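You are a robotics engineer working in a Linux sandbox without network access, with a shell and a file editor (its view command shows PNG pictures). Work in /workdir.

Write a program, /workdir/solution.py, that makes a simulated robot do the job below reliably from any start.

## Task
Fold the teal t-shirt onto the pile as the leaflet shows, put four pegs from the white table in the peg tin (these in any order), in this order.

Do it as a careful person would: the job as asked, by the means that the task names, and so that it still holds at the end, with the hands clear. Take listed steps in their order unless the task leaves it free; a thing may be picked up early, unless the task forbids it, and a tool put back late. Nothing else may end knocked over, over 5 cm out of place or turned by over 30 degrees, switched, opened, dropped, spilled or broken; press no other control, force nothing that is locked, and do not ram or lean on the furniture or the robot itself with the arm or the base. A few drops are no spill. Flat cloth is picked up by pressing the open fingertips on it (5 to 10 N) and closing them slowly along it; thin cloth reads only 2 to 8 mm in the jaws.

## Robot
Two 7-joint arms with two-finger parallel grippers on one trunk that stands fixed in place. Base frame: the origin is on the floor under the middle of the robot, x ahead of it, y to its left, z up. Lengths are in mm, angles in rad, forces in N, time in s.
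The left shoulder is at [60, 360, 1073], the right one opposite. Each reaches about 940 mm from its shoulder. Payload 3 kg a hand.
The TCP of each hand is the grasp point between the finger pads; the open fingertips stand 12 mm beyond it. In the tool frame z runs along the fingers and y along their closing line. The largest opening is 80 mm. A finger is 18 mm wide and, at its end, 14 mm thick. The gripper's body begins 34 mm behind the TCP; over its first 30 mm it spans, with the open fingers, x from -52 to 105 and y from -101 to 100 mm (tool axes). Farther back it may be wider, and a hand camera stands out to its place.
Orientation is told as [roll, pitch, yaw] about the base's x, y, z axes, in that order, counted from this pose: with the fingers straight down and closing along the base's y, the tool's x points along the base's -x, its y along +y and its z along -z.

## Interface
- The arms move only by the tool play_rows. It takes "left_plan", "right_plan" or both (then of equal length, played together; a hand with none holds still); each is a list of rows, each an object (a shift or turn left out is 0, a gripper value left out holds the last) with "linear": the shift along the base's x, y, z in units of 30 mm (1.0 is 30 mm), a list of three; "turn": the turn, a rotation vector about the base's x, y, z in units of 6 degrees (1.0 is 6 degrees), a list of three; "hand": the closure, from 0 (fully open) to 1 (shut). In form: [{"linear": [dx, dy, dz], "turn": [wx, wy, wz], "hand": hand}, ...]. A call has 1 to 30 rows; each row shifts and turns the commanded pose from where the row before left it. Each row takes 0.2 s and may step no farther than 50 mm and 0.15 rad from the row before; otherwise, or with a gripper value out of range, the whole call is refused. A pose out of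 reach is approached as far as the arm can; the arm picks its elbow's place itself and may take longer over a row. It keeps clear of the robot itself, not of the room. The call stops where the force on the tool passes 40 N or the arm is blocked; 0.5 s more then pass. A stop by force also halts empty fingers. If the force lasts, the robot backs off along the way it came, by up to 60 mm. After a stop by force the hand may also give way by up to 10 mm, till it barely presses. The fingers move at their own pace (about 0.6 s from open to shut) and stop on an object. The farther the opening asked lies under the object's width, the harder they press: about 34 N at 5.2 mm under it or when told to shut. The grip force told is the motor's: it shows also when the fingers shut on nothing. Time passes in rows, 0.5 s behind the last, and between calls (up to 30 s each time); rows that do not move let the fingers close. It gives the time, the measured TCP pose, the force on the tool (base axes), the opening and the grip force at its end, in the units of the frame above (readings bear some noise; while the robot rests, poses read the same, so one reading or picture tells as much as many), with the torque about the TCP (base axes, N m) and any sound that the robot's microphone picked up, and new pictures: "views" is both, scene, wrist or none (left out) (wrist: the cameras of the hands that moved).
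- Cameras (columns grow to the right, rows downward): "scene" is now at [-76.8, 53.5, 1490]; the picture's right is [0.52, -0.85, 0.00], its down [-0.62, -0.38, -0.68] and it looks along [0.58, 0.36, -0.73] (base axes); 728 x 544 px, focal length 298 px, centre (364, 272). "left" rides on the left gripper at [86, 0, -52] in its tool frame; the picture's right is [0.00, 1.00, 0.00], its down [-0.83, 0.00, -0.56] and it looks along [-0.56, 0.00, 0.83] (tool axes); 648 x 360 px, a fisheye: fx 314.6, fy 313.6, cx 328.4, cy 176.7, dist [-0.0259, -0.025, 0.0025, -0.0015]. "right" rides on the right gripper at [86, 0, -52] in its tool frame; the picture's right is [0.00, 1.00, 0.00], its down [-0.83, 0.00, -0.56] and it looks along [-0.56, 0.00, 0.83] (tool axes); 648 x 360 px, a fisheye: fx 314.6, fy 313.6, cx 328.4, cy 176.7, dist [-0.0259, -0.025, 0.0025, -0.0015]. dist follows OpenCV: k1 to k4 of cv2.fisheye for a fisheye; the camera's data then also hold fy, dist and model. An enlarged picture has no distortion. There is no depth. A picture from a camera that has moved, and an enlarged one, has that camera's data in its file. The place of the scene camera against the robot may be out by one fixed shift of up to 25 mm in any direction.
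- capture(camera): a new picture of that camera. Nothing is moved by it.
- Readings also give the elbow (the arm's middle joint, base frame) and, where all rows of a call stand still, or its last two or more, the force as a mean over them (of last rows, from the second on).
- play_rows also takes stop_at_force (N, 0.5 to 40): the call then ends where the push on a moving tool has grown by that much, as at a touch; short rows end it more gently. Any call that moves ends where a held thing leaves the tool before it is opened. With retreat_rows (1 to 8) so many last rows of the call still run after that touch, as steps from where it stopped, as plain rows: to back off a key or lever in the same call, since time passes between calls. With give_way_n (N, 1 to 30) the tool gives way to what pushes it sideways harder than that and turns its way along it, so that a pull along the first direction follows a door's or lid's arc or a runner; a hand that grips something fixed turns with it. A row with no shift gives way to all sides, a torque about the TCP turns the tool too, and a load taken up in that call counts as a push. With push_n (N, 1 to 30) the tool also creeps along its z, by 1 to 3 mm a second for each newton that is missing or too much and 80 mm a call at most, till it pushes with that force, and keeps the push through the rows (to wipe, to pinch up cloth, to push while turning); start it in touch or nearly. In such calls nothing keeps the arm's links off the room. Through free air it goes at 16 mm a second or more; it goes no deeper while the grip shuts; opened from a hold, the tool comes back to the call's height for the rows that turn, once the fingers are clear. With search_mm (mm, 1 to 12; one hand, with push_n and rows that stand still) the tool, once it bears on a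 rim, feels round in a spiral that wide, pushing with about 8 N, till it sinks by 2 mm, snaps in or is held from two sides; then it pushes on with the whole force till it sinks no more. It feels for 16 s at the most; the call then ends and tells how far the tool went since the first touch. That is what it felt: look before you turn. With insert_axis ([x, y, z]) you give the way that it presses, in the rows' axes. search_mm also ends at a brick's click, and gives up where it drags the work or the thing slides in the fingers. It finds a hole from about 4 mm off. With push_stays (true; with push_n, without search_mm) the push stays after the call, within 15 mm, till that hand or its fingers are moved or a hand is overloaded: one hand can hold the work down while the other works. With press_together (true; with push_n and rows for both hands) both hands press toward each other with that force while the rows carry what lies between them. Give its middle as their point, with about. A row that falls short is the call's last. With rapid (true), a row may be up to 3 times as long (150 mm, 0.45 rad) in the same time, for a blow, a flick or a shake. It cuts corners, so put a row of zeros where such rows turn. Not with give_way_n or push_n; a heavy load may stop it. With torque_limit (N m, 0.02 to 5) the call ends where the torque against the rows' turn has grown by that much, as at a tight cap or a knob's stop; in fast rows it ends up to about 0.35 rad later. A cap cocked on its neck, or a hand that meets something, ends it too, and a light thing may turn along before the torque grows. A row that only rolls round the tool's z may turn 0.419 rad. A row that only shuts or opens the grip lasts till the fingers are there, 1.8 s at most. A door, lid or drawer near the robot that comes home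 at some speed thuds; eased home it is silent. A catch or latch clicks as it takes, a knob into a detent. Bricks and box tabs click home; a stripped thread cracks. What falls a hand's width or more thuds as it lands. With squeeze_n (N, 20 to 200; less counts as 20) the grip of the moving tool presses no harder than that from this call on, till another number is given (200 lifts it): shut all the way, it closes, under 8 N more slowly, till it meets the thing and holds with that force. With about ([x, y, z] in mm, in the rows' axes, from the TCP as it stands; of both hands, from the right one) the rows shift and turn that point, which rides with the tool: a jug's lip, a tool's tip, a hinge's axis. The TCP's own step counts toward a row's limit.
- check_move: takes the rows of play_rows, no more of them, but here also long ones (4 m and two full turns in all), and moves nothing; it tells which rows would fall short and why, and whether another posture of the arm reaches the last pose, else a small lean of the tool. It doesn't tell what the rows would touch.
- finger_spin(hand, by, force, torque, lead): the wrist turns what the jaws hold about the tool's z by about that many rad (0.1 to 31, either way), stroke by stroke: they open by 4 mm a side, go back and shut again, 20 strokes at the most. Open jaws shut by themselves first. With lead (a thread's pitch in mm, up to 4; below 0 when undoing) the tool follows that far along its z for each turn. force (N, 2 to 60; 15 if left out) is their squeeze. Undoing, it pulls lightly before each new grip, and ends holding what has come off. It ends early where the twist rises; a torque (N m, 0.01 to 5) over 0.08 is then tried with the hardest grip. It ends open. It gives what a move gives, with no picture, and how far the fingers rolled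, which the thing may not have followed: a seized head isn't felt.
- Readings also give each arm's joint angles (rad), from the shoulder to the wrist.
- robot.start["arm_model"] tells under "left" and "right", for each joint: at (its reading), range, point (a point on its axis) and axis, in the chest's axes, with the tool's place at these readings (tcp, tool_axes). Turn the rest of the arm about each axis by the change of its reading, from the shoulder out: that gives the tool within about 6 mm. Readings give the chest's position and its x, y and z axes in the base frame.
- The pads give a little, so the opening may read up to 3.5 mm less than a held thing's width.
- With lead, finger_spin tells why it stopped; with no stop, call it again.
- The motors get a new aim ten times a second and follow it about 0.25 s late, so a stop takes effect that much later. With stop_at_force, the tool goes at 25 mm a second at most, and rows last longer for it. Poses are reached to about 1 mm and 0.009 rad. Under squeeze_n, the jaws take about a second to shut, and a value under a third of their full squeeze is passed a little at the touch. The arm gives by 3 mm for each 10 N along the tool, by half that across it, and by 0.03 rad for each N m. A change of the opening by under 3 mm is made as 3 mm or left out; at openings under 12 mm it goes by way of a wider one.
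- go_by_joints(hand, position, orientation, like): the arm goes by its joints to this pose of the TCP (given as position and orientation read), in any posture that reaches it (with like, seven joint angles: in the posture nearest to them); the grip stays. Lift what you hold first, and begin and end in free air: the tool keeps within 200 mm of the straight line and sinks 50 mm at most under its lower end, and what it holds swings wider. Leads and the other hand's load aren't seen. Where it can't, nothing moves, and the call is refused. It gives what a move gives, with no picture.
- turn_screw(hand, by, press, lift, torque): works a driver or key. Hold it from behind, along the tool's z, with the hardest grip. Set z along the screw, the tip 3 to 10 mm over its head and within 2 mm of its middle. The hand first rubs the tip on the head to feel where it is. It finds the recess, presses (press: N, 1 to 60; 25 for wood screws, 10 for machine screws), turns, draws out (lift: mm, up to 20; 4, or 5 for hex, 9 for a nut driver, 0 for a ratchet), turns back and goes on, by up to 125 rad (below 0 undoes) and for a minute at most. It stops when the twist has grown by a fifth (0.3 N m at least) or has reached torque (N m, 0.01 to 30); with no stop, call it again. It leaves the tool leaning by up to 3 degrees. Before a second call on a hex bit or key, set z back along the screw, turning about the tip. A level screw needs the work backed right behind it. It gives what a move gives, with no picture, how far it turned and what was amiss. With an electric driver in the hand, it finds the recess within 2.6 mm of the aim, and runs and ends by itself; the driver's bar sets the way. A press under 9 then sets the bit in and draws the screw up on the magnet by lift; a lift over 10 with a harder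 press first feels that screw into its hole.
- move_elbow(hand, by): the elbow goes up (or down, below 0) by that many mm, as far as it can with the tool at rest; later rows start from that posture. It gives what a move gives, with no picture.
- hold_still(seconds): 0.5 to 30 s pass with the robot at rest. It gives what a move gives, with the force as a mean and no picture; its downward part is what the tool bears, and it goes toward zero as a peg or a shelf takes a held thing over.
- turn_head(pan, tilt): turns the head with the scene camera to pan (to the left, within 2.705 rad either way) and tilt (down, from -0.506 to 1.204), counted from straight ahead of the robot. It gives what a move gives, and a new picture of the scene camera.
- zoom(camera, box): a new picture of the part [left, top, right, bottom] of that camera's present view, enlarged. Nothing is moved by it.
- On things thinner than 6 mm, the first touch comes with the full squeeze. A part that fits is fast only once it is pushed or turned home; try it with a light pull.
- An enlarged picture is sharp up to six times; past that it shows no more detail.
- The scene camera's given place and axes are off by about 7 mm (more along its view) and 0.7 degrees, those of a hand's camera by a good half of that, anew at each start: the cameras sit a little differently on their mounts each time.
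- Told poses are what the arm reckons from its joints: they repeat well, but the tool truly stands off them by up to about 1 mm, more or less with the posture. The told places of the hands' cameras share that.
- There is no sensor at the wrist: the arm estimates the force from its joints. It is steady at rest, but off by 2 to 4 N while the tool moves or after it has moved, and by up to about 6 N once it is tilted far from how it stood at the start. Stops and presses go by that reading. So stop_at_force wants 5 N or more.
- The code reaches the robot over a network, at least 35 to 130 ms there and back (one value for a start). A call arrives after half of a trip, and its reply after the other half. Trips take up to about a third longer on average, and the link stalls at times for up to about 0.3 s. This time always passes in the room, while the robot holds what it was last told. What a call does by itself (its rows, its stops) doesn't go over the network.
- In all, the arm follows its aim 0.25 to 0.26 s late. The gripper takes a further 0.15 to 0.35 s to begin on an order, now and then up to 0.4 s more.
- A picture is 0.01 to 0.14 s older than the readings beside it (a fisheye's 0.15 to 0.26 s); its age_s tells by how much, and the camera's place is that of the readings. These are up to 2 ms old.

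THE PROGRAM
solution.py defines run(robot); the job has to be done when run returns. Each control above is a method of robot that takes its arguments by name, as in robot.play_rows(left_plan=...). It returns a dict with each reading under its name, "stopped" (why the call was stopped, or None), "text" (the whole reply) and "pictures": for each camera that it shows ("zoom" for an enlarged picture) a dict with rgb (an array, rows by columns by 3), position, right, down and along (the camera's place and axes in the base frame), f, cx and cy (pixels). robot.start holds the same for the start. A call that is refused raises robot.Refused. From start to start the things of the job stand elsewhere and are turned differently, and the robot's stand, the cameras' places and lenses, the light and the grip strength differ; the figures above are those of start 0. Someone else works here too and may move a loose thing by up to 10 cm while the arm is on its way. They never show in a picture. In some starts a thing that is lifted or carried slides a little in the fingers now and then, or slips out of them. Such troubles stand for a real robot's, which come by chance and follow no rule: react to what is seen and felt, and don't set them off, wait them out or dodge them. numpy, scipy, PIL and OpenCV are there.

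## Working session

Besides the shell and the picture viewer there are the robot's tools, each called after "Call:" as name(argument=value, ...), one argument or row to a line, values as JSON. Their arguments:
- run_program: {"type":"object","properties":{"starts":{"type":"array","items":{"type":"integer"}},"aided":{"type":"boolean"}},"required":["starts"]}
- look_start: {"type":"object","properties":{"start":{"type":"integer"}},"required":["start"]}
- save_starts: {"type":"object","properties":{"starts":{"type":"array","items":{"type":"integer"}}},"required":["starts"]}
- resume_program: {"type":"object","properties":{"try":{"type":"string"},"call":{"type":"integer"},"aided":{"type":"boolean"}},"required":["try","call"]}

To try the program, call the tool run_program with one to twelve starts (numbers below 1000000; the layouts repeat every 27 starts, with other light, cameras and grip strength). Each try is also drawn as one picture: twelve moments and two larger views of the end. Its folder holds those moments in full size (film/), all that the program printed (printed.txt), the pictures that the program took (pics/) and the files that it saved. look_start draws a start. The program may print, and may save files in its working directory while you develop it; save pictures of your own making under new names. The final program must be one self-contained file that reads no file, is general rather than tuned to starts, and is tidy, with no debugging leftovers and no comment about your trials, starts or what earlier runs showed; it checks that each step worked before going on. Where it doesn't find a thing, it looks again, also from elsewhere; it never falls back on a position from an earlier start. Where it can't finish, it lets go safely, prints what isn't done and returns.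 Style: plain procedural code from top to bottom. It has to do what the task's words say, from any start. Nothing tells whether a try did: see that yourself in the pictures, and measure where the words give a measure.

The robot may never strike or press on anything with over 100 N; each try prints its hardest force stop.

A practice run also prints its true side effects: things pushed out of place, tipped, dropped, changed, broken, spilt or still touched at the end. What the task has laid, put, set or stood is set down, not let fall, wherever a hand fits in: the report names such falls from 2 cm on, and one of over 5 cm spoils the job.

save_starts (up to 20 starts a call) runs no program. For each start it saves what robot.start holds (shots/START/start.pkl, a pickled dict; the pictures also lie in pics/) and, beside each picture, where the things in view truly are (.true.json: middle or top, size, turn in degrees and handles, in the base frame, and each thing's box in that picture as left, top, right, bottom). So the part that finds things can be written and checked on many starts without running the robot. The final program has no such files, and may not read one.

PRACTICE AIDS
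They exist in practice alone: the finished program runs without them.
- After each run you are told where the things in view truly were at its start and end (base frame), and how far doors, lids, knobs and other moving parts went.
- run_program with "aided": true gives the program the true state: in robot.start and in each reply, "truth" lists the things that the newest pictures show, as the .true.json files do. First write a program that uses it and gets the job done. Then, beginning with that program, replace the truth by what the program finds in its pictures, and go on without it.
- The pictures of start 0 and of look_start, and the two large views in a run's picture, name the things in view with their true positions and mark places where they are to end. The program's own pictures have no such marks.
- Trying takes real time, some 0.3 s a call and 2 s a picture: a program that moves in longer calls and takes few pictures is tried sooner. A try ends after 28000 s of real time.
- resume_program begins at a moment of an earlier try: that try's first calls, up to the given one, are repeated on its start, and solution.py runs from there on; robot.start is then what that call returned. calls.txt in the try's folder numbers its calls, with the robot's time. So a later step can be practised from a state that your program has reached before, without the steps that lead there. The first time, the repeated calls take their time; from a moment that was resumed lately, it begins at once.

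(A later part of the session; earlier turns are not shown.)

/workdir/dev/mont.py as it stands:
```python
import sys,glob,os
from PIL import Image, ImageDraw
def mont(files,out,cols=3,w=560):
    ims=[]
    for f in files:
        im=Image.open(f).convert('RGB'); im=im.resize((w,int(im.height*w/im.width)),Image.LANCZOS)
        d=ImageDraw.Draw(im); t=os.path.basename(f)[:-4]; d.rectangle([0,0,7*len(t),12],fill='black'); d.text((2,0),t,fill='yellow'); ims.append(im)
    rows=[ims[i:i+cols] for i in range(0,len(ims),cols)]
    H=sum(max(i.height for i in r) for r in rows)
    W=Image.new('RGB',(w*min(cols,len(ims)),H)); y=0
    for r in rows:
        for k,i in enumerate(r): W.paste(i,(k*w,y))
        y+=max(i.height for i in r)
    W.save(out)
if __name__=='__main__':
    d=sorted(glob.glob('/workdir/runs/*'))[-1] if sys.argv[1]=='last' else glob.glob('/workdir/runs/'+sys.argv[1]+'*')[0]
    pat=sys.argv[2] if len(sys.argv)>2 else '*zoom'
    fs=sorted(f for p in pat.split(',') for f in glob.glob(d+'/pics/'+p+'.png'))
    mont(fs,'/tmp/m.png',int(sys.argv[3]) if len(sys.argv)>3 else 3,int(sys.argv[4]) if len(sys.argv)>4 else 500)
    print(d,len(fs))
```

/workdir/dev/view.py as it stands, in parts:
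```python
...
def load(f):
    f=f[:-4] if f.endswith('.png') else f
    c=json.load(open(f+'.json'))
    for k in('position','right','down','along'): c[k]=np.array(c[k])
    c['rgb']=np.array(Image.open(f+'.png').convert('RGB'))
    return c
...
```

View /tmp/m.png

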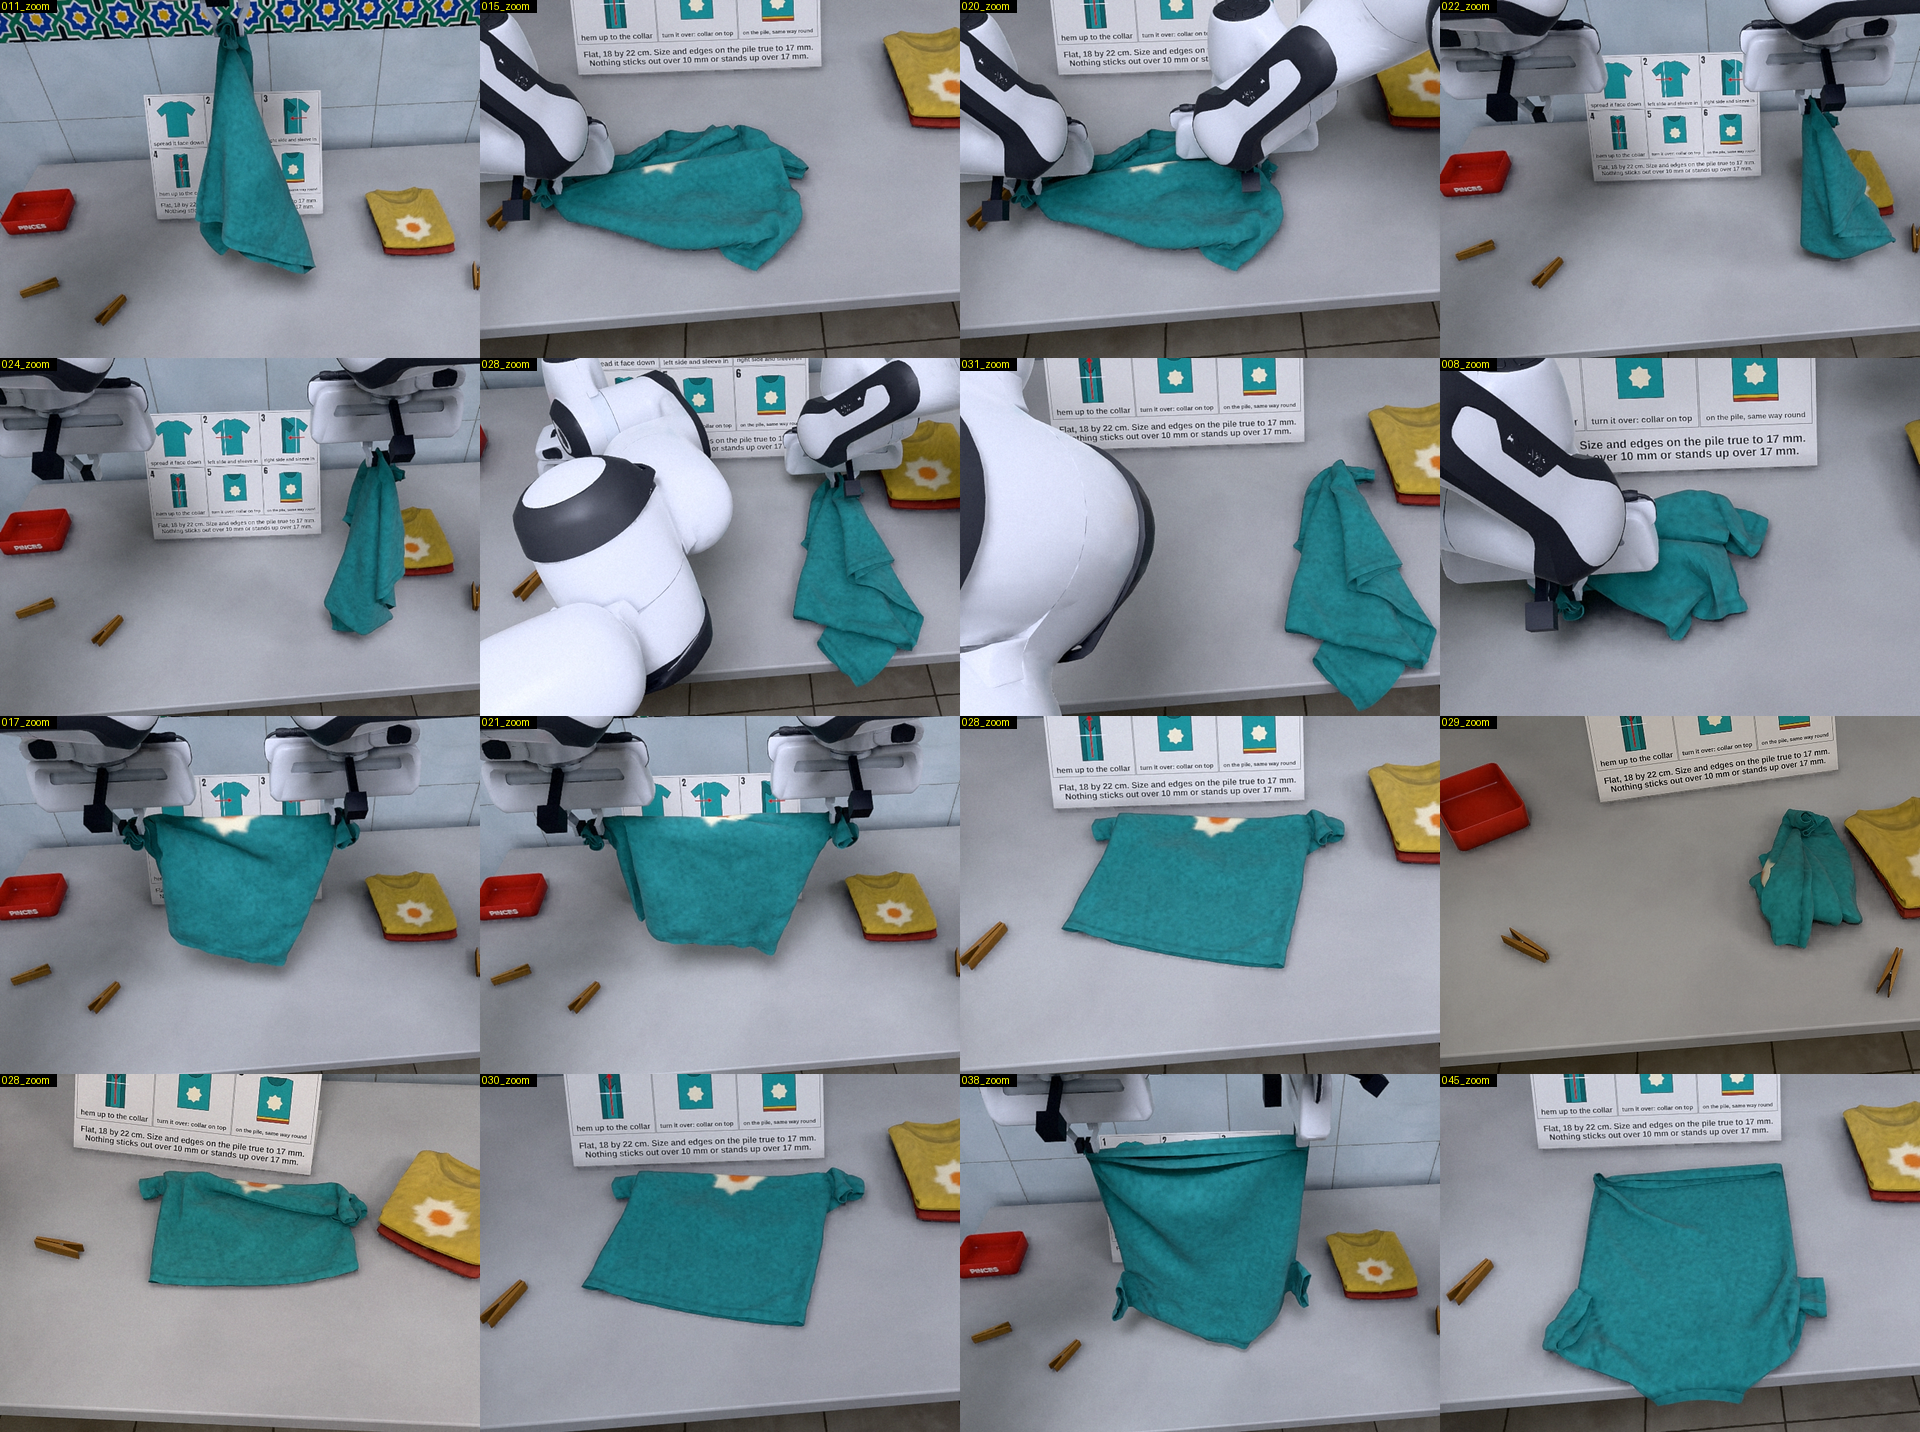

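```bash
cd /workdir/runs; sed -n '/^def run/,$p' 010_start2/solution.py; ls 010_start2/pics | tr '\n' ' '; cd ../dev; python3 - <<'E'
from mont import mont
import glob
fs=[sorted(glob.glob(f'/workdir/runs/010_start{s}/pics/*scene.png'))[-1] for s in (2,12,25,20)]
mont(fs,'/tmp/m.png',2,728)
E
python3 - <<'E'
import pickle
s=pickle.load(open('/workdir/shots/14/start.pkl','rb'))
print({k:v for k,v in s.items() if k not in('pictures','text')})
E
```

```text
def run(robot):
    setup(robot)
    data={'start':robot.start,'shots':[],'truth':[]}
    def keep(r,tag):
        for k,c in r['pictures'].items():
            c=dict(c); c['jpg']=cv2.imencode('.png',c.pop('rgb'))[1]; c['tag']=tag; c['kind']=k
            data['shots'].append(c)
        data['truth']+=r.get('truth',[])
    c=np.array(shirt()['centre']); b=np.arctan2(c[1],c[0]+70); B=RY(np.degrees(b))
    move(left=[([*pos('left')[:2],1120],None)],right=[([*pos('right')[:2],1120],None)])
    P={}
    for h,s in(('left',1),('right',-1)):
        a=s*0.55+b*(1.2 if s*b>0 else 0.5)
        P[h]=([60+440*np.cos(a),s*360+440*np.sin(a),1120],RY(np.degrees(b)))
    keep(move(left=[P['left']],right=[P['right']],views='wrist'),'park')
    r=note(robot.turn_head(pan=float(b),tilt=0.82)); keep(r,'head')
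    for box in([40,110,400,380],[328,110,688,380],[244,130,484,310]):
        keep(note(robot.zoom(camera='scene',box=box)),'scene')
    T=c+B.apply([90,0,0])
    for h,s in(('left',1),('right',-1)):
        for yaw,pitch,z,back in((-70*s,0,1080,170),(0,-25,1060,330),(50*s,0,1080,170),(-20*s,30,1100,0)):
            R=B*RY(yaw,pitch); p=T-(B*RY(yaw)).apply([back,0,0]); p[2]=z
            keep(move(**{h:[(p,R)]},views='wrist'),h)
            keep(note(robot.zoom(camera=h,box=[104,20,544,264])),h)
        move(**{h:[P[h]]})
    pickle.dump(data,open('data.pkl','wb'))
000_left.json 000_left.png 000_right.json 000_right.png 000_scene.json 000_scene.png 002_left.json 002_left.png 002_right.json 002_right.png 003_scene.json 003_scene.png 004_zoom.json 004_zoom.png 005_zoom.json 005_zoom.png 006_zoom.json 006_zoom.png 007_left.json 007_left.png 008_zoom.json 008_zoom.png 009_left.json 009_left.png 011_zoom.json 011_zoom.png 012_left.json 012_left.png 013_zoom.json 013_zoom.png 014_left.json 014_left.png 015_zoom.json 015_zoom.png 018_right.json 018_right.png 019_zoom.json 019_zoom.png 020_right.json 020_right.png 022_zoom.json 022_zoom.png 023_right.json 023_right.png 024_zoom.json 024_zoom.png 025_right.json 025_right.png 026_zoom.json 026_zoom.png {'stopped': None, 'time': 0.0, 'left_position': [540.3, 339.7, 1034.4], 'left_orientation': [0.0, -0.002, 0.0], 'left_ft_force': [0.0, 0.0, 0.0], 'left_wrist_torque': [0.0, 0.0, 0.0], 'left_opening': 80.0, 'left_grasp_force': 0.0, 'left_joint angles': [0.017, -0.157, 0.024, 2.349, 0.005, 0.946, 0.038], 'left_elbow': [92.1, 357.1, 1398.0], 'right_position': [648.8, -126.7, 1082.7], 'right_orientation': [0.0, 0.0, 0.0], 'right_ft_force': [0.0, 0.0, 0.0], 'right_wrist_torque': [0.0, 0.0, 0.0], 'right_opening': 80.0, 'right_grasp_force':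 0.1, 'right_joint angles': [0.284, 0.253, 0.103, 1.707, -0.028, 1.183, 0.396], 'right_elbow': [210.0, -307.0, 1358.0], 'chest position': [-0.0, -0.0, 1073.0], 'chest axes': [[1.0, 0.0, 0.0], [0.0, 1.0, 0.0], [0.0, 0.0, 1.0]], 'head pan, tilt': [-0.079, 0.77], 'arm_model': {'left': {'at': [0.01693, -0.15691, 0.02478, 2.34991, 0.00471, 0.94667, 0.0391], 'range': [[-2.86234, 2.86234], [-1.72788, 1.72788], [-2.86234, 2.86234], [0.10472, 3.03687], [-2.86234, 2.86234], [-0.57596, 3.12414], [-3.64774, 2.07694]], 'point': [[60.0, 360.0, 0.0], [60.0, 360.0, 0.0], [10.6, 360.8, 312.1], [92.0, 357.4, 325.0], [451.9, 343.1, 168.2], [451.9, 343.1, 168.2], [540.0, 339.7, 61.4]], 'axis': [[0.0, 0.0, -1.0], [0.0169, 0.9999, 0.0], [0.1562, -0.0026, -0.9877], [0.0414, 0.9991, 0.0039], [-0.8119, 0.0314, 0.5829], [0.0387, 0.9993, 0.0001], [-0.0018, 0.0, 1.0]], 'slides': [False, False, False, False, False, False, False], 'tcp': [540.2, 339.7, -38.6], 'tool_axes': [[-1.0, -0.0005, -0.0018], [-0.0005, 1.0, 0.0], [0.0018, 0.0, -1.0]]}, 'right': {'at': [0.28449, 0.2529, 0.10367, 1.70641, -0.0281, 1.18351, 0.39549], 'range': [[-2.86234, 2.86234], [-1.72788, 1.72788], [-2.86234, 2.86234], [0.10472, 3.03687], [-2.86234, 2.86234], [-0.57596, 3.12414], [-3.64774, 2.07694]], 'point': [[60.0, -360.0, 0.0], [60.0, -360.0, 0.0], [135.9, -337.8, 305.9], [209.7, -307.3, 285.4], [567.5, -160.5, 216.8], [567.5, -160.5, 216.8], [648.8, -126.6, 109.8]], 'axis': [[0.0, 0.0, 1.0], [-0.2806, 0.9598, 0.0], [0.2401, 0.0702, 0.9682], [-0.3753, 0.9266, 0.0259], [0.8546, 0.3567, -0.3775], [-0.3852, 0.9228, -0.0001], [0.0003, 0.0, -1.0]], 'slides': [False, False, False, False, False, False, False], 'tcp': [648.8, -126.6, 9.8], 'tool_axes': [[-1.0, 0.0, -0.0003], [0.0, 1.0, 0.0], [0.0003, 0.0, -1.0]]}}}
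```

View /tmp/m.png

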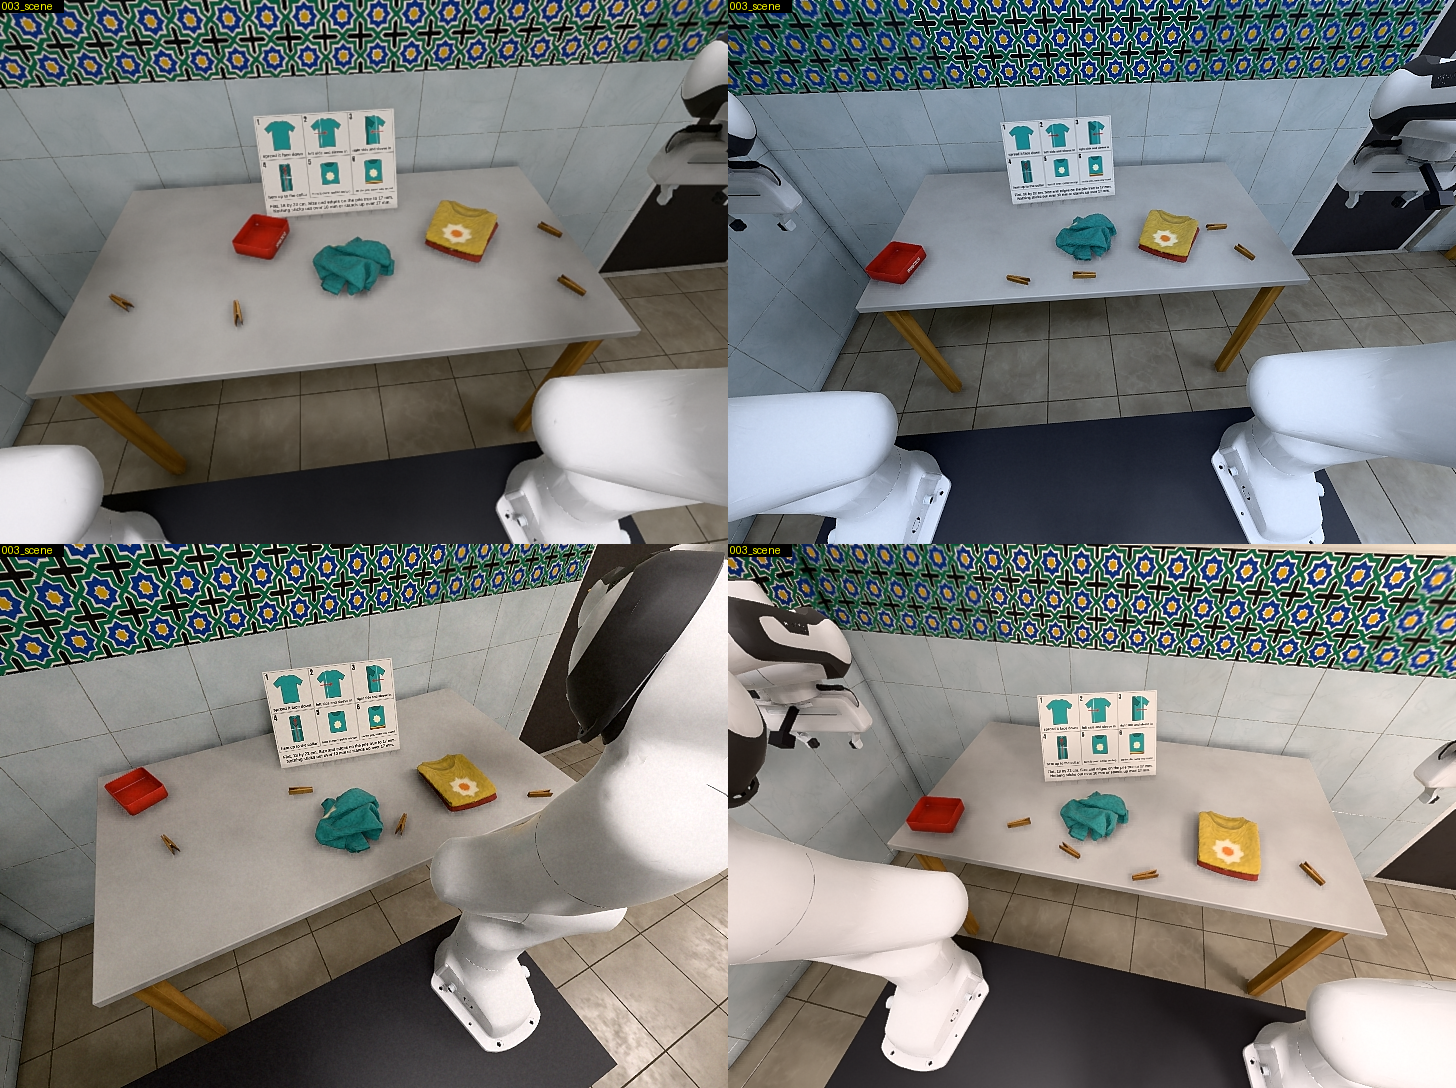

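```bash
cd /workdir/runs/028_start14; sed -n '/^def run/,$p' solution.py; tail -12 log.txt | cut -c1-260; tail -8 calls.txt | cut -c1-200; ls film
```

```text
def run(robot):
    setup(robot); park('left'); park('right'); c,u,v,a=pile()
    R=RY(a+90)
    move(right=[([*c,900],R,0),([*c,815],R,0)])
    move(right=[([*c,791],R)],step=8)
    move(right=[([*(c+[-60,20]),791],R)],step=15)
    move(right=[([*(c+[-60,20]),900],R)]); clear('right'); c,u,v,a=pile()
    # side push, vertical fingers
    s=c-v*(95+30); R=RY(a+90)
    move(right=[([*s,900],R,0),([*s,758],R,0)])
    move(right=[([*(s+v*80),758],R)],step=15)
    move(right=[([*(s+v*60),758],R),([*(s+v*60),900],R)]); clear('right'); c,u,v,a=pile()
    # push from near edge, tilted
    s=c-u*(115+40); R=tilt(RY(a+180),[*v,0],-35)
    move(right=[([*s,900],R,0),([*s,762],R,0)])
    move(right=[([*(s+u*80),762],R)],step=15,views='wrist')
    move(right=[([*(s+u*60),762],R),([*(s+u*60),900],R)]); clear('right'); c,u,v,a=pile()
[20.0s real 19]  l [430, 520, 1100] [0, 0, 0] F[-0.3, -1.8, -0.8] o80.0 g0.0|r [752, -372, 759] [0, 0, 92] F[-1.1, -0.2, 1.9] o80.0 g0.0 
[21.6s real 21]  l [430, 520, 1100] [0, 0, 0] F[0.4, -1.5, -0.5] o80.0 g0.1|r [753, -392, 900] [0, 0, 92] F[-0.3, 1.2, 0.9] o80.0 g0.1 
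[24.8s real 23]  l [430, 520, 1100] [0, 0, 0] F[-0.4, 0.0, -1.6] o80.0 g0.1|r [430, -520, 1050] [0, 0, 0] F[0.2, 1.6, 2.1] o80.0 g0.1 
  zoom  None
   PILE [ 742. -278.] [224. 179.] 7.3
[30.6s real 28]  l [430, 520, 1100] [0, 0, 0] F[0.5, 0.1, 1.0] o80.0 g0.0|r [589, -298, 763] [0, 35, -173] F[-1.0, 1.8, 3.9] o80.0 g0.1 
   TEXT []
[32.5s real 30]  l [430, 520, 1100] [0, 0, 0] F[1.1, -0.1, 1.8] o80.0 g0.0|r [655, -288, 764] [0, 35, -173] F[-1.4, 1.7, 4.6] o80.0 g0.1 stopped in row 6 (right hand): the force on the tool passed its limit at 40 N (the readings are from after the stop); the c
[34.8s real 32]  l [430, 520, 1100] [0, 0, 0] F[0.5, -0.5, 1.0] o80.0 g0.1|r [648, -289, 899] [0, 35, -173] F[-1.1, 0.8, 4.5] o80.0 g0.0 
[40.4s real 38]  l [430, 520, 1100] [0, 0, 0] F[-1.8, -1.2, -0.4] o80.0 g0.0|r [430, -520, 1051] [0, 0, 0] F[0.2, 1.0, 0.4] o80.0 g0.1 
  zoom  None
   PILE [ 757. -273.] [224. 179.] 9.6
16 24.8 s capture
17 24.9 s zoom
18 30.6 s play_rows
19 32.5 s play_rows
20 34.8 s play_rows
21 40.4 s play_rows
22 40.4 s capture
23 40.5 s zoom
00_0s.png
01_4s.png
02_10s.png
03_10s.png
04_14s.png
05_20s.png
06_25s.png
07_31s.png
08_40s.png
09_40s.png
10_40s.png
11_40s.png
```

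```bash
mkdir -p /workdir/src && cd /workdir/src && cat > 00_head.py <<'E'
"""Fold the teal t-shirt onto the pile as the leaflet shows, then put the four pegs in the tin.

Lengths are in mm and angles in degrees. A hand's pose is [x, y, z, yaw, lean x, lean y, opening]:
the lean is the way the fingers point off the vertical, as long as the angle.
"""
import cv2
import numpy as np
from scipy import ndimage
from scipy.optimize import least_squares
from scipy.spatial.transform import Rotation

TABLE = 740.0
TIP = 12.0
HANDS = ("left", "right")
SIDE = {"left": 1, "right": -1}
SHOULDER = {"left": np.array([60.0, 360.0]), "right": np.array([60.0, -360.0])}
WRIST_CAMERA = np.array([-86.0, 0.0, 52.0])

state = {}


class GiveUp(Exception):
    """A step that could not be done."""

E
cat > 10_motion.py <<'E'

# ---------------------------------------------------------------- geometry

def unit(v):
    return np.asarray(v, float) / (np.linalg.norm(v) + 1e-9)


def heading(degrees):
    return np.array([np.cos(np.radians(degrees)), np.sin(np.radians(degrees))])


def bearing(v):
    return float(np.degrees(np.arctan2(v[1], v[0])))


def wrap(degrees, period=360.0):
    return (degrees + period / 2) % period - period / 2


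def leftward(v):
    return np.array([-v[1], v[0]])


def distance(a, b):
    return float(np.linalg.norm(np.asarray(a[:2]) - np.asarray(b[:2])))


# ---------------------------------------------------------------- moving the arms

def call(control, **arguments):
    """Use one control of the robot and keep its readings."""
    reply = getattr(state["robot"], control)(**arguments)
    state["readings"].update(reply)
    return reply


def reading(hand, name):
    return np.array(state["readings"][hand + "_" + name], float)


def turn_of(pose):
    return Rotation.from_rotvec([pose[5], -pose[4], 0], degrees=True) * Rotation.from_euler("z", pose[3], degrees=True)


def pose_now(hand):
    """The measured pose, with the yaw counted within the wrist's range."""
    place = reading(hand, "position")
    turn = Rotation.from_euler("xyz", reading(hand, "orientation"))
    fingers = turn.apply([0, 0, -1])
    lean = unit(fingers[:2]) * np.degrees(np.arctan2(np.hypot(*fingers[:2]), -fingers[2]))
    yaw = bearing((turn_of([0, 0, 0, 0, *lean]).inv() * turn).apply([1, 0, 0]))
    middle = bearing(place[:2] - SHOULDER[hand]) - 45 * SIDE[hand]
    return np.array([*place, middle + wrap(yaw - middle), *lean, state["opening"][hand]])


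def wrist_distance(hand, place, lean):
    """How far the wrist is from the shoulder with the fingers leaning outward by that angle."""
    cos, sin = heading(lean)
    return np.hypot(distance(place, SHOULDER[hand]) - 207 * sin - 88 * cos, place[2] + 207 * cos - 88 * sin - 1073)


def lean_to_reach(hand, place):
    """The least outward lean with which the hand gets there."""
    lean = next((a for a in range(45) if wrist_distance(hand, place, a) < 706), 45)
    return lean * unit(np.asarray(place[:2]) - SHOULDER[hand])


def reaches(hand, xy, lean=0, z=TABLE + TIP):
    return wrist_distance(hand, [xy[0], xy[1], z], lean) < 708 and distance(xy, SHOULDER[hand]) > 270


def easy_yaw(hand, xy, yaw, period=180.0, then=0.0):
    """The yaw, of those a period apart, that keeps the wrist in its range now and after a further turn."""
    middle = bearing(np.asarray(xy[:2]) - SHOULDER[hand]) - (25 if period < 360 else 45) * SIDE[hand] - then / 2
    return middle + wrap(yaw - middle, period)


def at(xy, z, yaw=np.nan, lean=(0.0, 0.0), opening=np.nan):
    """A waypoint; a yaw or opening that is left out stays as it is."""
    return np.array([xy[0], xy[1], z, yaw, lean[0], lean[1], opening], float)


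def with_reach(hand, pose):
    """The pose, leaned outward as far as the distance asks."""
    pose = pose.copy()
    outward = unit(pose[:2] - SHOULDER[hand])
    needed = np.linalg.norm(lean_to_reach(hand, pose))
    if needed > 0:
        pose[4:6] += max(0.0, needed - pose[4:6] @ outward) * outward
    return pose


def move(ways, step=45.0, **options):
    """Take the hands through their waypoints together. Tells whether they got to the end."""
    paths = {}
    for hand, way in ways.items():
        paths[hand] = [pose_now(hand)]
        for pose in way:
            paths[hand].append(with_reach(hand, np.where(np.isnan(pose), paths[hand][-1], pose)))
    legs = [np.diff(path, axis=0) for path in paths.values()]
    counts = np.max([np.maximum(np.linalg.norm(d[:, :3], axis=1) / step, np.linalg.norm(d[:, 3:6], axis=1) / 8)
                     for d in legs], axis=0)
    counts = np.maximum(1, np.ceil(counts - 1e-6)).astype(int)
    plans = {}
    for hand, path in paths.items():
        poses = [path[0]]
        for a, b, count in zip(path, path[1:], counts):
            poses += [np.r_[a[:6] + (b - a)[:6] * (i + 1) / count, b[6]] for i in range(count)]
        plans[hand] = [{"linear": ((b - a)[:3] / 30).tolist(),
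                        "turn": ((turn_of(b) * turn_of(a).inv()).as_rotvec(degrees=True) / 6).tolist(),
                        "hand": float(1 - b[6] / 80)} for a, b in zip(poses, poses[1:])]
    for first in range(0, counts.sum(), 30):
        reply = call("play_rows", **{hand + "_plan": plan[first:first + 30] for hand, plan in plans.items()}, **options)
        for hand, plan in plans.items():
            state["opening"][hand] = 80 * (1 - plan[first:first + 30][-1]["hand"])
        if reply["stopped"] or any("out of reach" in key for key in reply):
            return False
    return True


def set_jaws(hands, opening, **options):
    call("play_rows", **{hand + "_plan": [{"hand": 1 - opening / 80}] for hand in hands}, **options)
    state["opening"].update({hand: opening for hand in hands})


def raised(hand, z):
    """The waypoint straight above the hand."""
    pose = pose_now(hand)
    pose[2] = max(pose[2], z)
    return pose


def rest_pose(hand):
    return at([390, 600 * SIDE[hand]], 1100, 0)


def park(*hands):
    """Lift the hands and swing them out of the scene camera's view."""
    hands = [hand for hand in hands if distance(pose_now(hand), rest_pose(hand)) > 5]
    if hands:
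        move({hand: [raised(hand, 900), rest_pose(hand)] for hand in hands})

E
cat > 20_vision.py <<'E'

# ---------------------------------------------------------------- pictures

def corrected(picture):
    """A picture's camera place and axes, with the error found for its mount taken out."""
    error = state["mounts"][picture["camera"]]
    axes = np.array([picture["right"], picture["down"], picture["along"]]).T
    return picture["position"] + axes @ error[:3], axes @ Rotation.from_rotvec(error[3:] / 1000).as_matrix()


def project(picture, points):
    """The pixels at which a picture shows these points."""
    place, axes = corrected(picture)
    x, y, z = np.moveaxis((np.asarray(points, float) - place) @ axes, -1, 0)
    if picture.get("model") == "fisheye":
        radius = np.hypot(x, y) + 1e-9
        angle = np.arctan2(radius, z)
        scale = angle * np.polyval([*picture["dist"][::-1], 1], angle ** 2) / radius
    else:
        scale = 1 / np.maximum(z, 1.0)
    return np.stack([picture["cx"] + picture["f"] * scale * x,
                     picture["cy"] + picture.get("fy", picture["f"]) * scale * y], -1) - 0.5


def photo(camera, box=None):
    """A new picture, or the enlarged part of one."""
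    if box is None:
        picture = call("capture", camera=camera)["pictures"][camera]
    else:
        picture = call("zoom", camera=camera, box=[int(v) for v in box])["pictures"]["zoom"]
    return dict(picture, camera=camera)


def scene_photo(centre, half, z=TABLE):
    """The scene camera's enlarged picture of a square on the table."""
    corners = [[centre[0] + i * half, centre[1] + j * half, z] for i in (-1, 1) for j in (-1, 1)]
    pixels = project(state["overview"], corners)
    height, width = state["overview"]["rgb"].shape[:2]
    return photo("scene", [*np.maximum(pixels.min(0), 0), *np.minimum(pixels.max(0), [width, height])])


def viewpoint(target, yaw, pitch, reach):
    """The pose from which a hand's camera looks at a point; at a pitch of 34 it looks straight down."""
    pose = at([0, 0], 0, yaw, -pitch * heading(yaw))
    pose[:3] = np.asarray(target) - turn_of(pose).apply(WRIST_CAMERA + reach * np.array([0.56, 0, -0.83]))
    return pose

E
cat > 99_dev.py <<'E'

import time as _time, pickle as _pickle
_t0=_time.time()
def log(*a):
    with open('log.txt','a') as f: print(f"[{state['readings']['time']:.0f}s {_time.time()-_t0:.0f}r]",*[np.round(x,1).tolist() if isinstance(x,(np.ndarray,float)) else x for x in a],file=f)
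_call=call
def call(control,**a):
    r=_call(control,**a); state['n']=state.get('n',0)+1
    bad=[k for k in r if 'out of reach' in k]
    if control in('play_rows',):
        hs=[h for h in HANDS if h+'_plan' in a]
        log('#%d'%state['n'],*[f"{h[0]} {np.round(pose_now(h)[:6]).astype(int).tolist()} F{r[h+'_ft_force']} o{r[h+'_opening']} g{r[h+'_grasp_force']}" for h in hs],(r['stopped'] or '')[:110],*[k[:30]+str(r[k])[:150] for k in bad])
    return r
def truth(name):
    return [t for t in state['readings'].get('truth',[]) if t['name']==name]
def begin0(robot):
    state.update(robot=robot,readings=dict(robot.start),opening={h:(80.0 if robot.start[h+'_opening']>70 else 0.0 if robot.start[h+'_grasp_force']>10 else robot.start[h+'_opening']) for h in HANDS},mounts={c:np.zeros(6) for c in('scene','left','right')})
E
cat > mk.sh <<'E'
#!/bin/bash
# builds a development solution.py: all parts + dev hooks + stdin
cd /workdir/src; cat [0-8]*.py 99_dev.py - > /workdir/solution.py; python3 -m py_compile /workdir/solution.py
E
chmod +x mk.sh; ./mk.sh <<'E'
def run(robot):
    begin0(robot); shots=[]
    def keep(c,tag):
        c=dict(c,tag=tag); c['png']=cv2.imencode('.png',c.pop('rgb'))[1]; shots.append(c)
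    move({h:[raised(h,1100),rest_pose(h)] for h in HANDS})
    state['overview']=dict(call('turn_head',pan=0.0,tilt=0.78)['pictures']['scene'],camera='scene'); keep(state['overview'],'overview')
    for y in(480,0,-480): keep(scene_photo([680,y],340),'tile')
    c=np.array(truth('teal t-shirt')[0]['centre']); log(c)
    keep(scene_photo(c,180),'cal')
    for h in HANDS:
        T=np.array([min(c[0],720),np.clip(c[1],-200,200),760])
        b=bearing(T[:2]-SHOULDER[h])
        for yaw,pitch,d in((0,0,340),(-90,0,340),(-20,30,360),(80,0,340)):
            move({h:[viewpoint(T,b+yaw*SIDE[h],pitch,d)]})
            keep(photo(h,[108,75,548,320]),'cal')
        park(h)
    _pickle.dump(dict(shots=shots,truth=state['readings'].get('truth'),start=robot.start.get('truth')),open('data.pkl','wb'))
E
```

```text
(no output)
```

Call:
run_program(
  starts=[1,3,4,5,7,11,14,16,17],
  aided=true,
)

```text
start 1: the program ran to its end; ended at 41 s after 24 calls; force stops 0; side effects: none; picture: runs/029_start1/film.png
truly, at the start (base frame, mm): teal t-shirt middle [620.0, 13.0, 763.0], its own corners (two of the hem, then the upper outer ends) [[590.0, 12.0, 750.0], [579.0, -6.0, 741.0], [659.0, -44.0, 741.0], [537.0, 77.0, 741.0]], the middle of its top edge [673.0, 47.0, 742.0], 22% lying open; peg middle [526.0, 206.0, 748.0], turned -7.0 degrees; peg tin inside top [945.0, 468.0, 744.0], turned -127.0 degrees; peg middle [642.0, 486.0, 748.0], turned 3.0 degrees; peg middle [484.0, -655.0, 748.0], turned 176.0 degrees; peg middle [587.0, -147.0, 748.0], turned -152.0 degrees; folded yellow t-shirt middle [645.0, -339.0, 771.0], turned -101.0 degrees; folded red t-shirt middle [641.0, -351.0, 750.0], turned -103.0 degrees
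truly, at the end (base frame, mm): teal t-shirt middle [620.0, 13.0, 763.0], its own corners (two of the hem, then the upper outer ends) [[590.0, 12.0, 750.0], [579.0, -6.0, 741.0], [659.0, -44.0, 741.0], [537.0, 77.0, 741.0]], the middle of its top edge [673.0, 47.0, 742.0], 22% lying open; peg middle [526.0, 206.0, 748.0], turned -7.0 degrees; peg tin inside top [945.0, 468.0, 744.0], turned -127.0 degrees; peg middle [642.0, 486.0, 748.0], turned 3.0 degrees; peg middle [484.0, -655.0, 748.0], turned 176.0 degrees; peg middle [587.0, -147.0, 748.0], turned -152.0 degrees

start 3: the program ran to its end; ended at 41 s after 24 calls; force stops 0; side effects: none; picture: runs/029_start3/film.png
truly, at the start (base frame, mm): teal t-shirt middle [702.0, -48.0, 763.0], its own corners (two of the hem, then the upper outer ends) [[673.0, -45.0, 751.0], [659.0, -62.0, 741.0], [734.0, -110.0, 741.0], [628.0, 26.0, 741.0]], the middle of its top edge [759.0, -21.0, 742.0], 22% lying open; peg middle [538.0, 247.0, 748.0], turned 112.0 degrees; peg tin inside top [855.0, 344.0, 744.0], turned 74.0 degrees; peg middle [496.0, -105.0, 748.0], turned -82.0 degrees; peg middle [599.0, -276.0, 748.0], turned 164.0 degrees; peg middle [641.0, 416.0, 748.0], turned -99.0 degrees; folded yellow t-shirt middle [640.0, -432.0, 771.0], turned -106.0 degrees; folded red t-shirt middle [635.0, -440.0, 750.0], turned -109.0 degrees; leaflet middle [999.0, -143.0, 873.0], turned -88.0 degrees
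truly, at the end (base frame, mm): teal t-shirt middle [702.0, -48.0, 763.0], its own corners (two of the hem, then the upper outer ends) [[673.0, -45.0, 751.0], [659.0, -62.0, 741.0], [734.0, -110.0, 741.0], [628.0, 26.0, 741.0]], the middle of its top edge [759.0, -21.0, 742.0], 22% lying open; peg middle [538.0, 247.0, 748.0], turned 112.0 degrees; peg tin inside top [855.0, 344.0, 744.0], turned 74.0 degrees; peg middle [496.0, -105.0, 748.0], turned -82.0 degrees; peg middle [599.0, -276.0, 748.0], turned 164.0 degrees; peg middle [641.0, 416.0, 748.0], turned -99.0 degrees; folded yellow t-shirt middle [640.0, -432.0, 771.0], turned -106.0 degrees

start 4: the program ran to its end; ended at 41 s after 24 calls; force stops 0; side effects: none; picture: runs/029_start4/film.png
truly, at the start (base frame, mm): teal t-shirt middle [570.0, -30.0, 763.0], its own corners (two of the hem, then the upper outer ends) [[540.0, -24.0, 751.0], [525.0, -39.0, 741.0], [594.0, -95.0, 741.0], [504.0, 52.0, 741.0]], the middle of its top edge [629.0, -10.0, 742.0], 22% lying open; peg middle [548.0, 400.0, 748.0], turned -118.0 degrees; peg tin inside top [717.0, 497.0, 744.0], turned 167.0 degrees; peg middle [441.0, -687.0, 748.0], turned -12.0 degrees; peg middle [453.0, -266.0, 748.0], turned -146.0 degrees; peg middle [504.0, 290.0, 748.0], turned 93.0 degrees; folded yellow t-shirt middle [620.0, -441.0, 771.0], turned -90.0 degrees; folded red t-shirt middle [619.0, -451.0, 750.0], turned -93.0 degrees; peg tin middle [717.0, 497.0, 762.0], turned 167.0 degrees
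truly, at the end (base frame, mm): teal t-shirt middle [570.0, -30.0, 763.0], its own corners (two of the hem, then the upper outer ends) [[540.0, -24.0, 751.0], [525.0, -39.0, 741.0], [594.0, -95.0, 741.0], [504.0, 52.0, 741.0]], the middle of its top edge [629.0, -10.0, 742.0], 22% lying open; peg middle [548.0, 400.0, 748.0], turned -118.0 degrees; peg tin inside top [717.0, 497.0, 744.0], turned 167.0 degrees; peg middle [441.0, -687.0, 748.0], turned -12.0 degrees; peg middle [453.0, -266.0, 748.0], turned -146.0 degrees; peg middle [504.0, 290.0, 748.0], turned 93.0 degrees; folded yellow t-shirt middle [620.0, -441.0, 771.0], turned -90.0 degrees; folded red t-shirt middle [619.0, -451.0, 750.0], turned -93.0 degrees

start 5: the program ran to its end; ended at 41 s after 24 calls; force stops 0; side effects: none; picture: runs/029_start5/film.png
truly, at the start (base frame, mm): teal t-shirt middle [587.0, 81.0, 764.0], its own corners (two of the hem, then the upper outer ends) [[557.0, 79.0, 751.0], [547.0, 61.0, 741.0], [629.0, 25.0, 741.0], [506.0, 142.0, 757.0]], the middle of its top edge [641.0, 117.0, 746.0], 22% lying open; peg middle [693.0, 130.0, 748.0], turned -152.0 degrees; peg tin inside top [870.0, 494.0, 744.0], turned 17.0 degrees; peg middle [555.0, -198.0, 748.0], turned -35.0 degrees; peg middle [495.0, 120.0, 748.0], turned 58.0 degrees; peg middle [449.0, -481.0, 748.0], turned 51.0 degrees; folded yellow t-shirt middle [677.0, -390.0, 771.0], turned -112.0 degrees; folded red t-shirt middle [671.0, -393.0, 750.0], turned -114.0 degrees
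truly, at the end (base frame, mm): teal t-shirt middle [587.0, 81.0, 764.0], its own corners (two of the hem, then the upper outer ends) [[557.0, 79.0, 751.0], [547.0, 61.0, 741.0], [629.0, 25.0, 741.0], [506.0, 142.0, 757.0]], the middle of its top edge [641.0, 117.0, 746.0], 22% lying open; peg middle [693.0, 130.0, 748.0], turned -152.0 degrees; peg tin inside top [870.0, 494.0, 744.0], turned 17.0 degrees; peg middle [555.0, -198.0, 748.0], turned -35.0 degrees; peg middle [495.0, 120.0, 748.0], turned 58.0 degrees; peg middle [449.0, -481.0, 748.0], turned 51.0 degrees

start 7: the program ran to its end; ended at 39 s after 24 calls; force stops 0; side effects: none; picture: runs/029_start7/film.png
truly, at the start (base frame, mm): teal t-shirt middle [654.0, 48.0, 763.0], its own corners (two of the hem, then the upper outer ends) [[625.0, 46.0, 751.0], [614.0, 27.0, 741.0], [695.0, -8.0, 741.0], [570.0, 109.0, 741.0]], the middle of its top edge [706.0, 84.0, 742.0], 22% lying open; peg middle [539.0, 265.0, 748.0], turned 53.0 degrees; peg tin inside top [826.0, 376.0, 744.0], turned 29.0 degrees; peg middle [510.0, -486.0, 748.0], turned -9.0 degrees; peg middle [642.0, 470.0, 748.0], turned -162.0 degrees; peg middle [450.0, -228.0, 748.0], turned 154.0 degrees; folded yellow t-shirt middle [665.0, -319.0, 771.0], turned -76.0 degrees; folded red t-shirt middle [667.0, -321.0, 750.0], turned -78.0 degrees; leaflet middle [963.0, -13.0, 873.0], turned -82.0 degrees
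truly, at the end (base frame, mm): teal t-shirt middle [654.0, 48.0, 763.0], its own corners (two of the hem, then the upper outer ends) [[625.0, 46.0, 751.0], [614.0, 27.0, 741.0], [695.0, -8.0, 741.0], [570.0, 109.0, 741.0]], the middle of its top edge [706.0, 84.0, 742.0], 22% lying open; peg middle [539.0, 265.0, 748.0], turned 53.0 degrees; peg tin inside top [826.0, 376.0, 744.0], turned 29.0 degrees; peg middle [510.0, -486.0, 748.0], turned -9.0 degrees; peg middle [642.0, 470.0, 748.0], turned -162.0 degrees; peg middle [450.0, -228.0, 748.0], turned 154.0 degrees

start 11: the program ran to its end; ended at 41 s after 24 calls; force stops 0; side effects: none; picture: runs/029_start11/film.png
truly, at the start (base frame, mm): teal t-shirt middle [610.0, -9.0, 763.0], its own corners (two of the hem, then the upper outer ends) [[582.0, -19.0, 751.0], [576.0, -40.0, 741.0], [663.0, -54.0, 741.0], [513.0, 29.0, 741.0]], the middle of its top edge [652.0, 37.0, 742.0], 23% lying open; peg middle [763.0, -168.0, 748.0], turned 105.0 degrees; peg tin inside top [873.0, 356.0, 744.0], turned -145.0 degrees; peg middle [494.0, 436.0, 748.0], turned 81.0 degrees; peg middle [522.0, -263.0, 748.0], turned 162.0 degrees; peg middle [450.0, 269.0, 748.0], turned -116.0 degrees; leaflet middle [975.0, -73.0, 873.0], turned -81.0 degrees; folded yellow t-shirt middle [713.0, -487.0, 771.0], turned -63.0 degrees; peg tin middle [873.0, 356.0, 762.0], turned -145.0 degrees
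truly, at the end (base frame, mm): teal t-shirt middle [610.0, -9.0, 763.0], its own corners (two of the hem, then the upper outer ends) [[582.0, -19.0, 751.0], [576.0, -40.0, 741.0], [663.0, -54.0, 741.0], [513.0, 29.0, 741.0]], the middle of its top edge [652.0, 37.0, 742.0], 23% lying open; peg middle [763.0, -168.0, 748.0], turned 105.0 degrees; peg tin inside top [873.0, 356.0, 744.0], turned -145.0 degrees; peg middle [494.0, 436.0, 748.0], turned 81.0 degrees; peg middle [522.0, -263.0, 748.0], turned 162.0 degrees; peg middle [450.0, 269.0, 748.0], turned -116.0 degrees

start 14: the program ran to its end; ended at 40 s after 24 calls; force stops 0; side effects: none; picture: runs/029_start14/film.png
truly, at the start (base frame, mm): teal t-shirt middle [686.0, 42.0, 763.0], its own corners (two of the hem, then the upper outer ends) [[656.0, 38.0, 751.0], [647.0, 19.0, 741.0], [730.0, -12.0, 741.0], [598.0, 98.0, 741.0]], the middle of its top edge [736.0, 80.0, 742.0], 23% lying open; peg middle [483.0, -610.0, 748.0], turned -93.0 degrees; peg tin inside top [880.0, 602.0, 744.0], turned -88.0 degrees; peg middle [561.0, 358.0, 748.0], turned 149.0 degrees; peg middle [585.0, -426.0, 748.0], turned -21.0 degrees; peg middle [634.0, 528.0, 748.0], turned -64.0 degrees; folded yellow t-shirt middle [776.0, -316.0, 771.0], turned -89.0 degrees; folded red t-shirt middle [775.0, -324.0, 750.0], turned -91.0 degrees; leaflet middle [932.0, 94.0, 873.0], turned -92.0 degrees
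truly, at the end (base frame, mm): teal t-shirt middle [686.0, 42.0, 763.0], its own corners (two of the hem, then the upper outer ends) [[656.0, 38.0, 751.0], [647.0, 19.0, 741.0], [730.0, -12.0, 741.0], [598.0, 98.0, 741.0]], the middle of its top edge [736.0, 80.0, 742.0], 23% lying open; peg middle [483.0, -610.0, 748.0], turned -93.0 degrees; peg tin inside top [880.0, 602.0, 744.0], turned -88.0 degrees; peg middle [561.0, 358.0, 748.0], turned 149.0 degrees; peg middle [585.0, -426.0, 748.0], turned -21.0 degrees; peg middle [634.0, 528.0, 748.0], turned -64.0 degrees

start 16: the program ran to its end; ended at 44 s after 24 calls; force stops 0; side effects: none; picture: runs/029_start16/film.png
truly, at the start (base frame, mm): teal t-shirt middle [570.0, -31.0, 763.0], its own corners (two of the hem, then the upper outer ends) [[540.0, -27.0, 751.0], [526.0, -42.0, 741.0], [598.0, -94.0, 741.0], [500.0, 47.0, 741.0]], the middle of its top edge [628.0, -7.0, 742.0], 22% lying open; peg middle [638.0, -215.0, 748.0], turned 179.0 degrees; peg middle [536.0, -655.0, 748.0], turned 88.0 degrees; peg middle [592.0, 190.0, 748.0], turned -26.0 degrees; peg middle [583.0, 337.0, 748.0], turned -89.0 degrees; folded yellow t-shirt middle [667.0, -464.0, 771.0], turned -63.0 degrees; folded red t-shirt middle [669.0, -475.0, 750.0], turned -66.0 degrees; leaflet middle [915.0, -17.0, 873.0], turned -89.0 degrees
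truly, at the end (base frame, mm): teal t-shirt middle [570.0, -31.0, 763.0], its own corners (two of the hem, then the upper outer ends) [[540.0, -27.0, 751.0], [526.0, -42.0, 741.0], [598.0, -94.0, 741.0], [500.0, 47.0, 741.0]], the middle of its top edge [628.0, -7.0, 742.0], 22% lying open; peg middle [638.0, -215.0, 748.0], turned 179.0 degrees; peg tin inside top [910.0, 453.0, 744.0], turned 18.0 degrees; peg middle [536.0, -655.0, 748.0], turned 88.0 degrees; peg middle [592.0, 190.0, 748.0], turned -26.0 degrees; peg middle [583.0, 337.0, 748.0], turned -89.0 degrees

start 17: the program ran to its end; ended at 39 s after 24 calls; force stops 0; side effects: none; picture: runs/029_start17/film.png
truly, at the start (base frame, mm): teal t-shirt middle [715.0, -99.0, 763.0], its own corners (two of the hem, then the upper outer ends) [[687.0, -89.0, 751.0], [669.0, -101.0, 741.0], [728.0, -168.0, 741.0], [663.0, -9.0, 741.0]], the middle of its top edge [777.0, -89.0, 742.0], 22% lying open; peg middle [619.0, -360.0, 748.0], turned -179.0 degrees; peg tin inside top [786.0, 402.0, 744.0], turned -89.0 degrees; peg middle [691.0, -286.0, 748.0], turned -102.0 degrees; peg middle [502.0, -26.0, 748.0], turned -93.0 degrees; peg middle [785.0, 173.0, 748.0], turned 162.0 degrees; peg tin middle [786.0, 402.0, 762.0], turned -89.0 degrees
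truly, at the end (base frame, mm): teal t-shirt middle [715.0, -99.0, 763.0], its own corners (two of the hem, then the upper outer ends) [[687.0, -89.0, 751.0], [669.0, -101.0, 741.0], [728.0, -168.0, 741.0], [663.0, -9.0, 741.0]], the middle of its top edge [777.0, -89.0, 742.0], 22% lying open; peg middle [619.0, -360.0, 748.0], turned -179.0 degrees; peg tin inside top [786.0, 402.0, 744.0], turned -89.0 degrees; peg middle [691.0, -286.0, 748.0], turned -102.0 degrees; peg middle [502.0, -26.0, 748.0], turned -93.0 degrees; peg middle [785.0, 173.0, 748.0], turned 162.0 degrees; folded yellow t-shirt middle [637.0, -520.0, 771.0], turned -77.0 degrees; folded red t-shirt middle [639.0, -522.0, 750.0], turned -79.0 degrees
```

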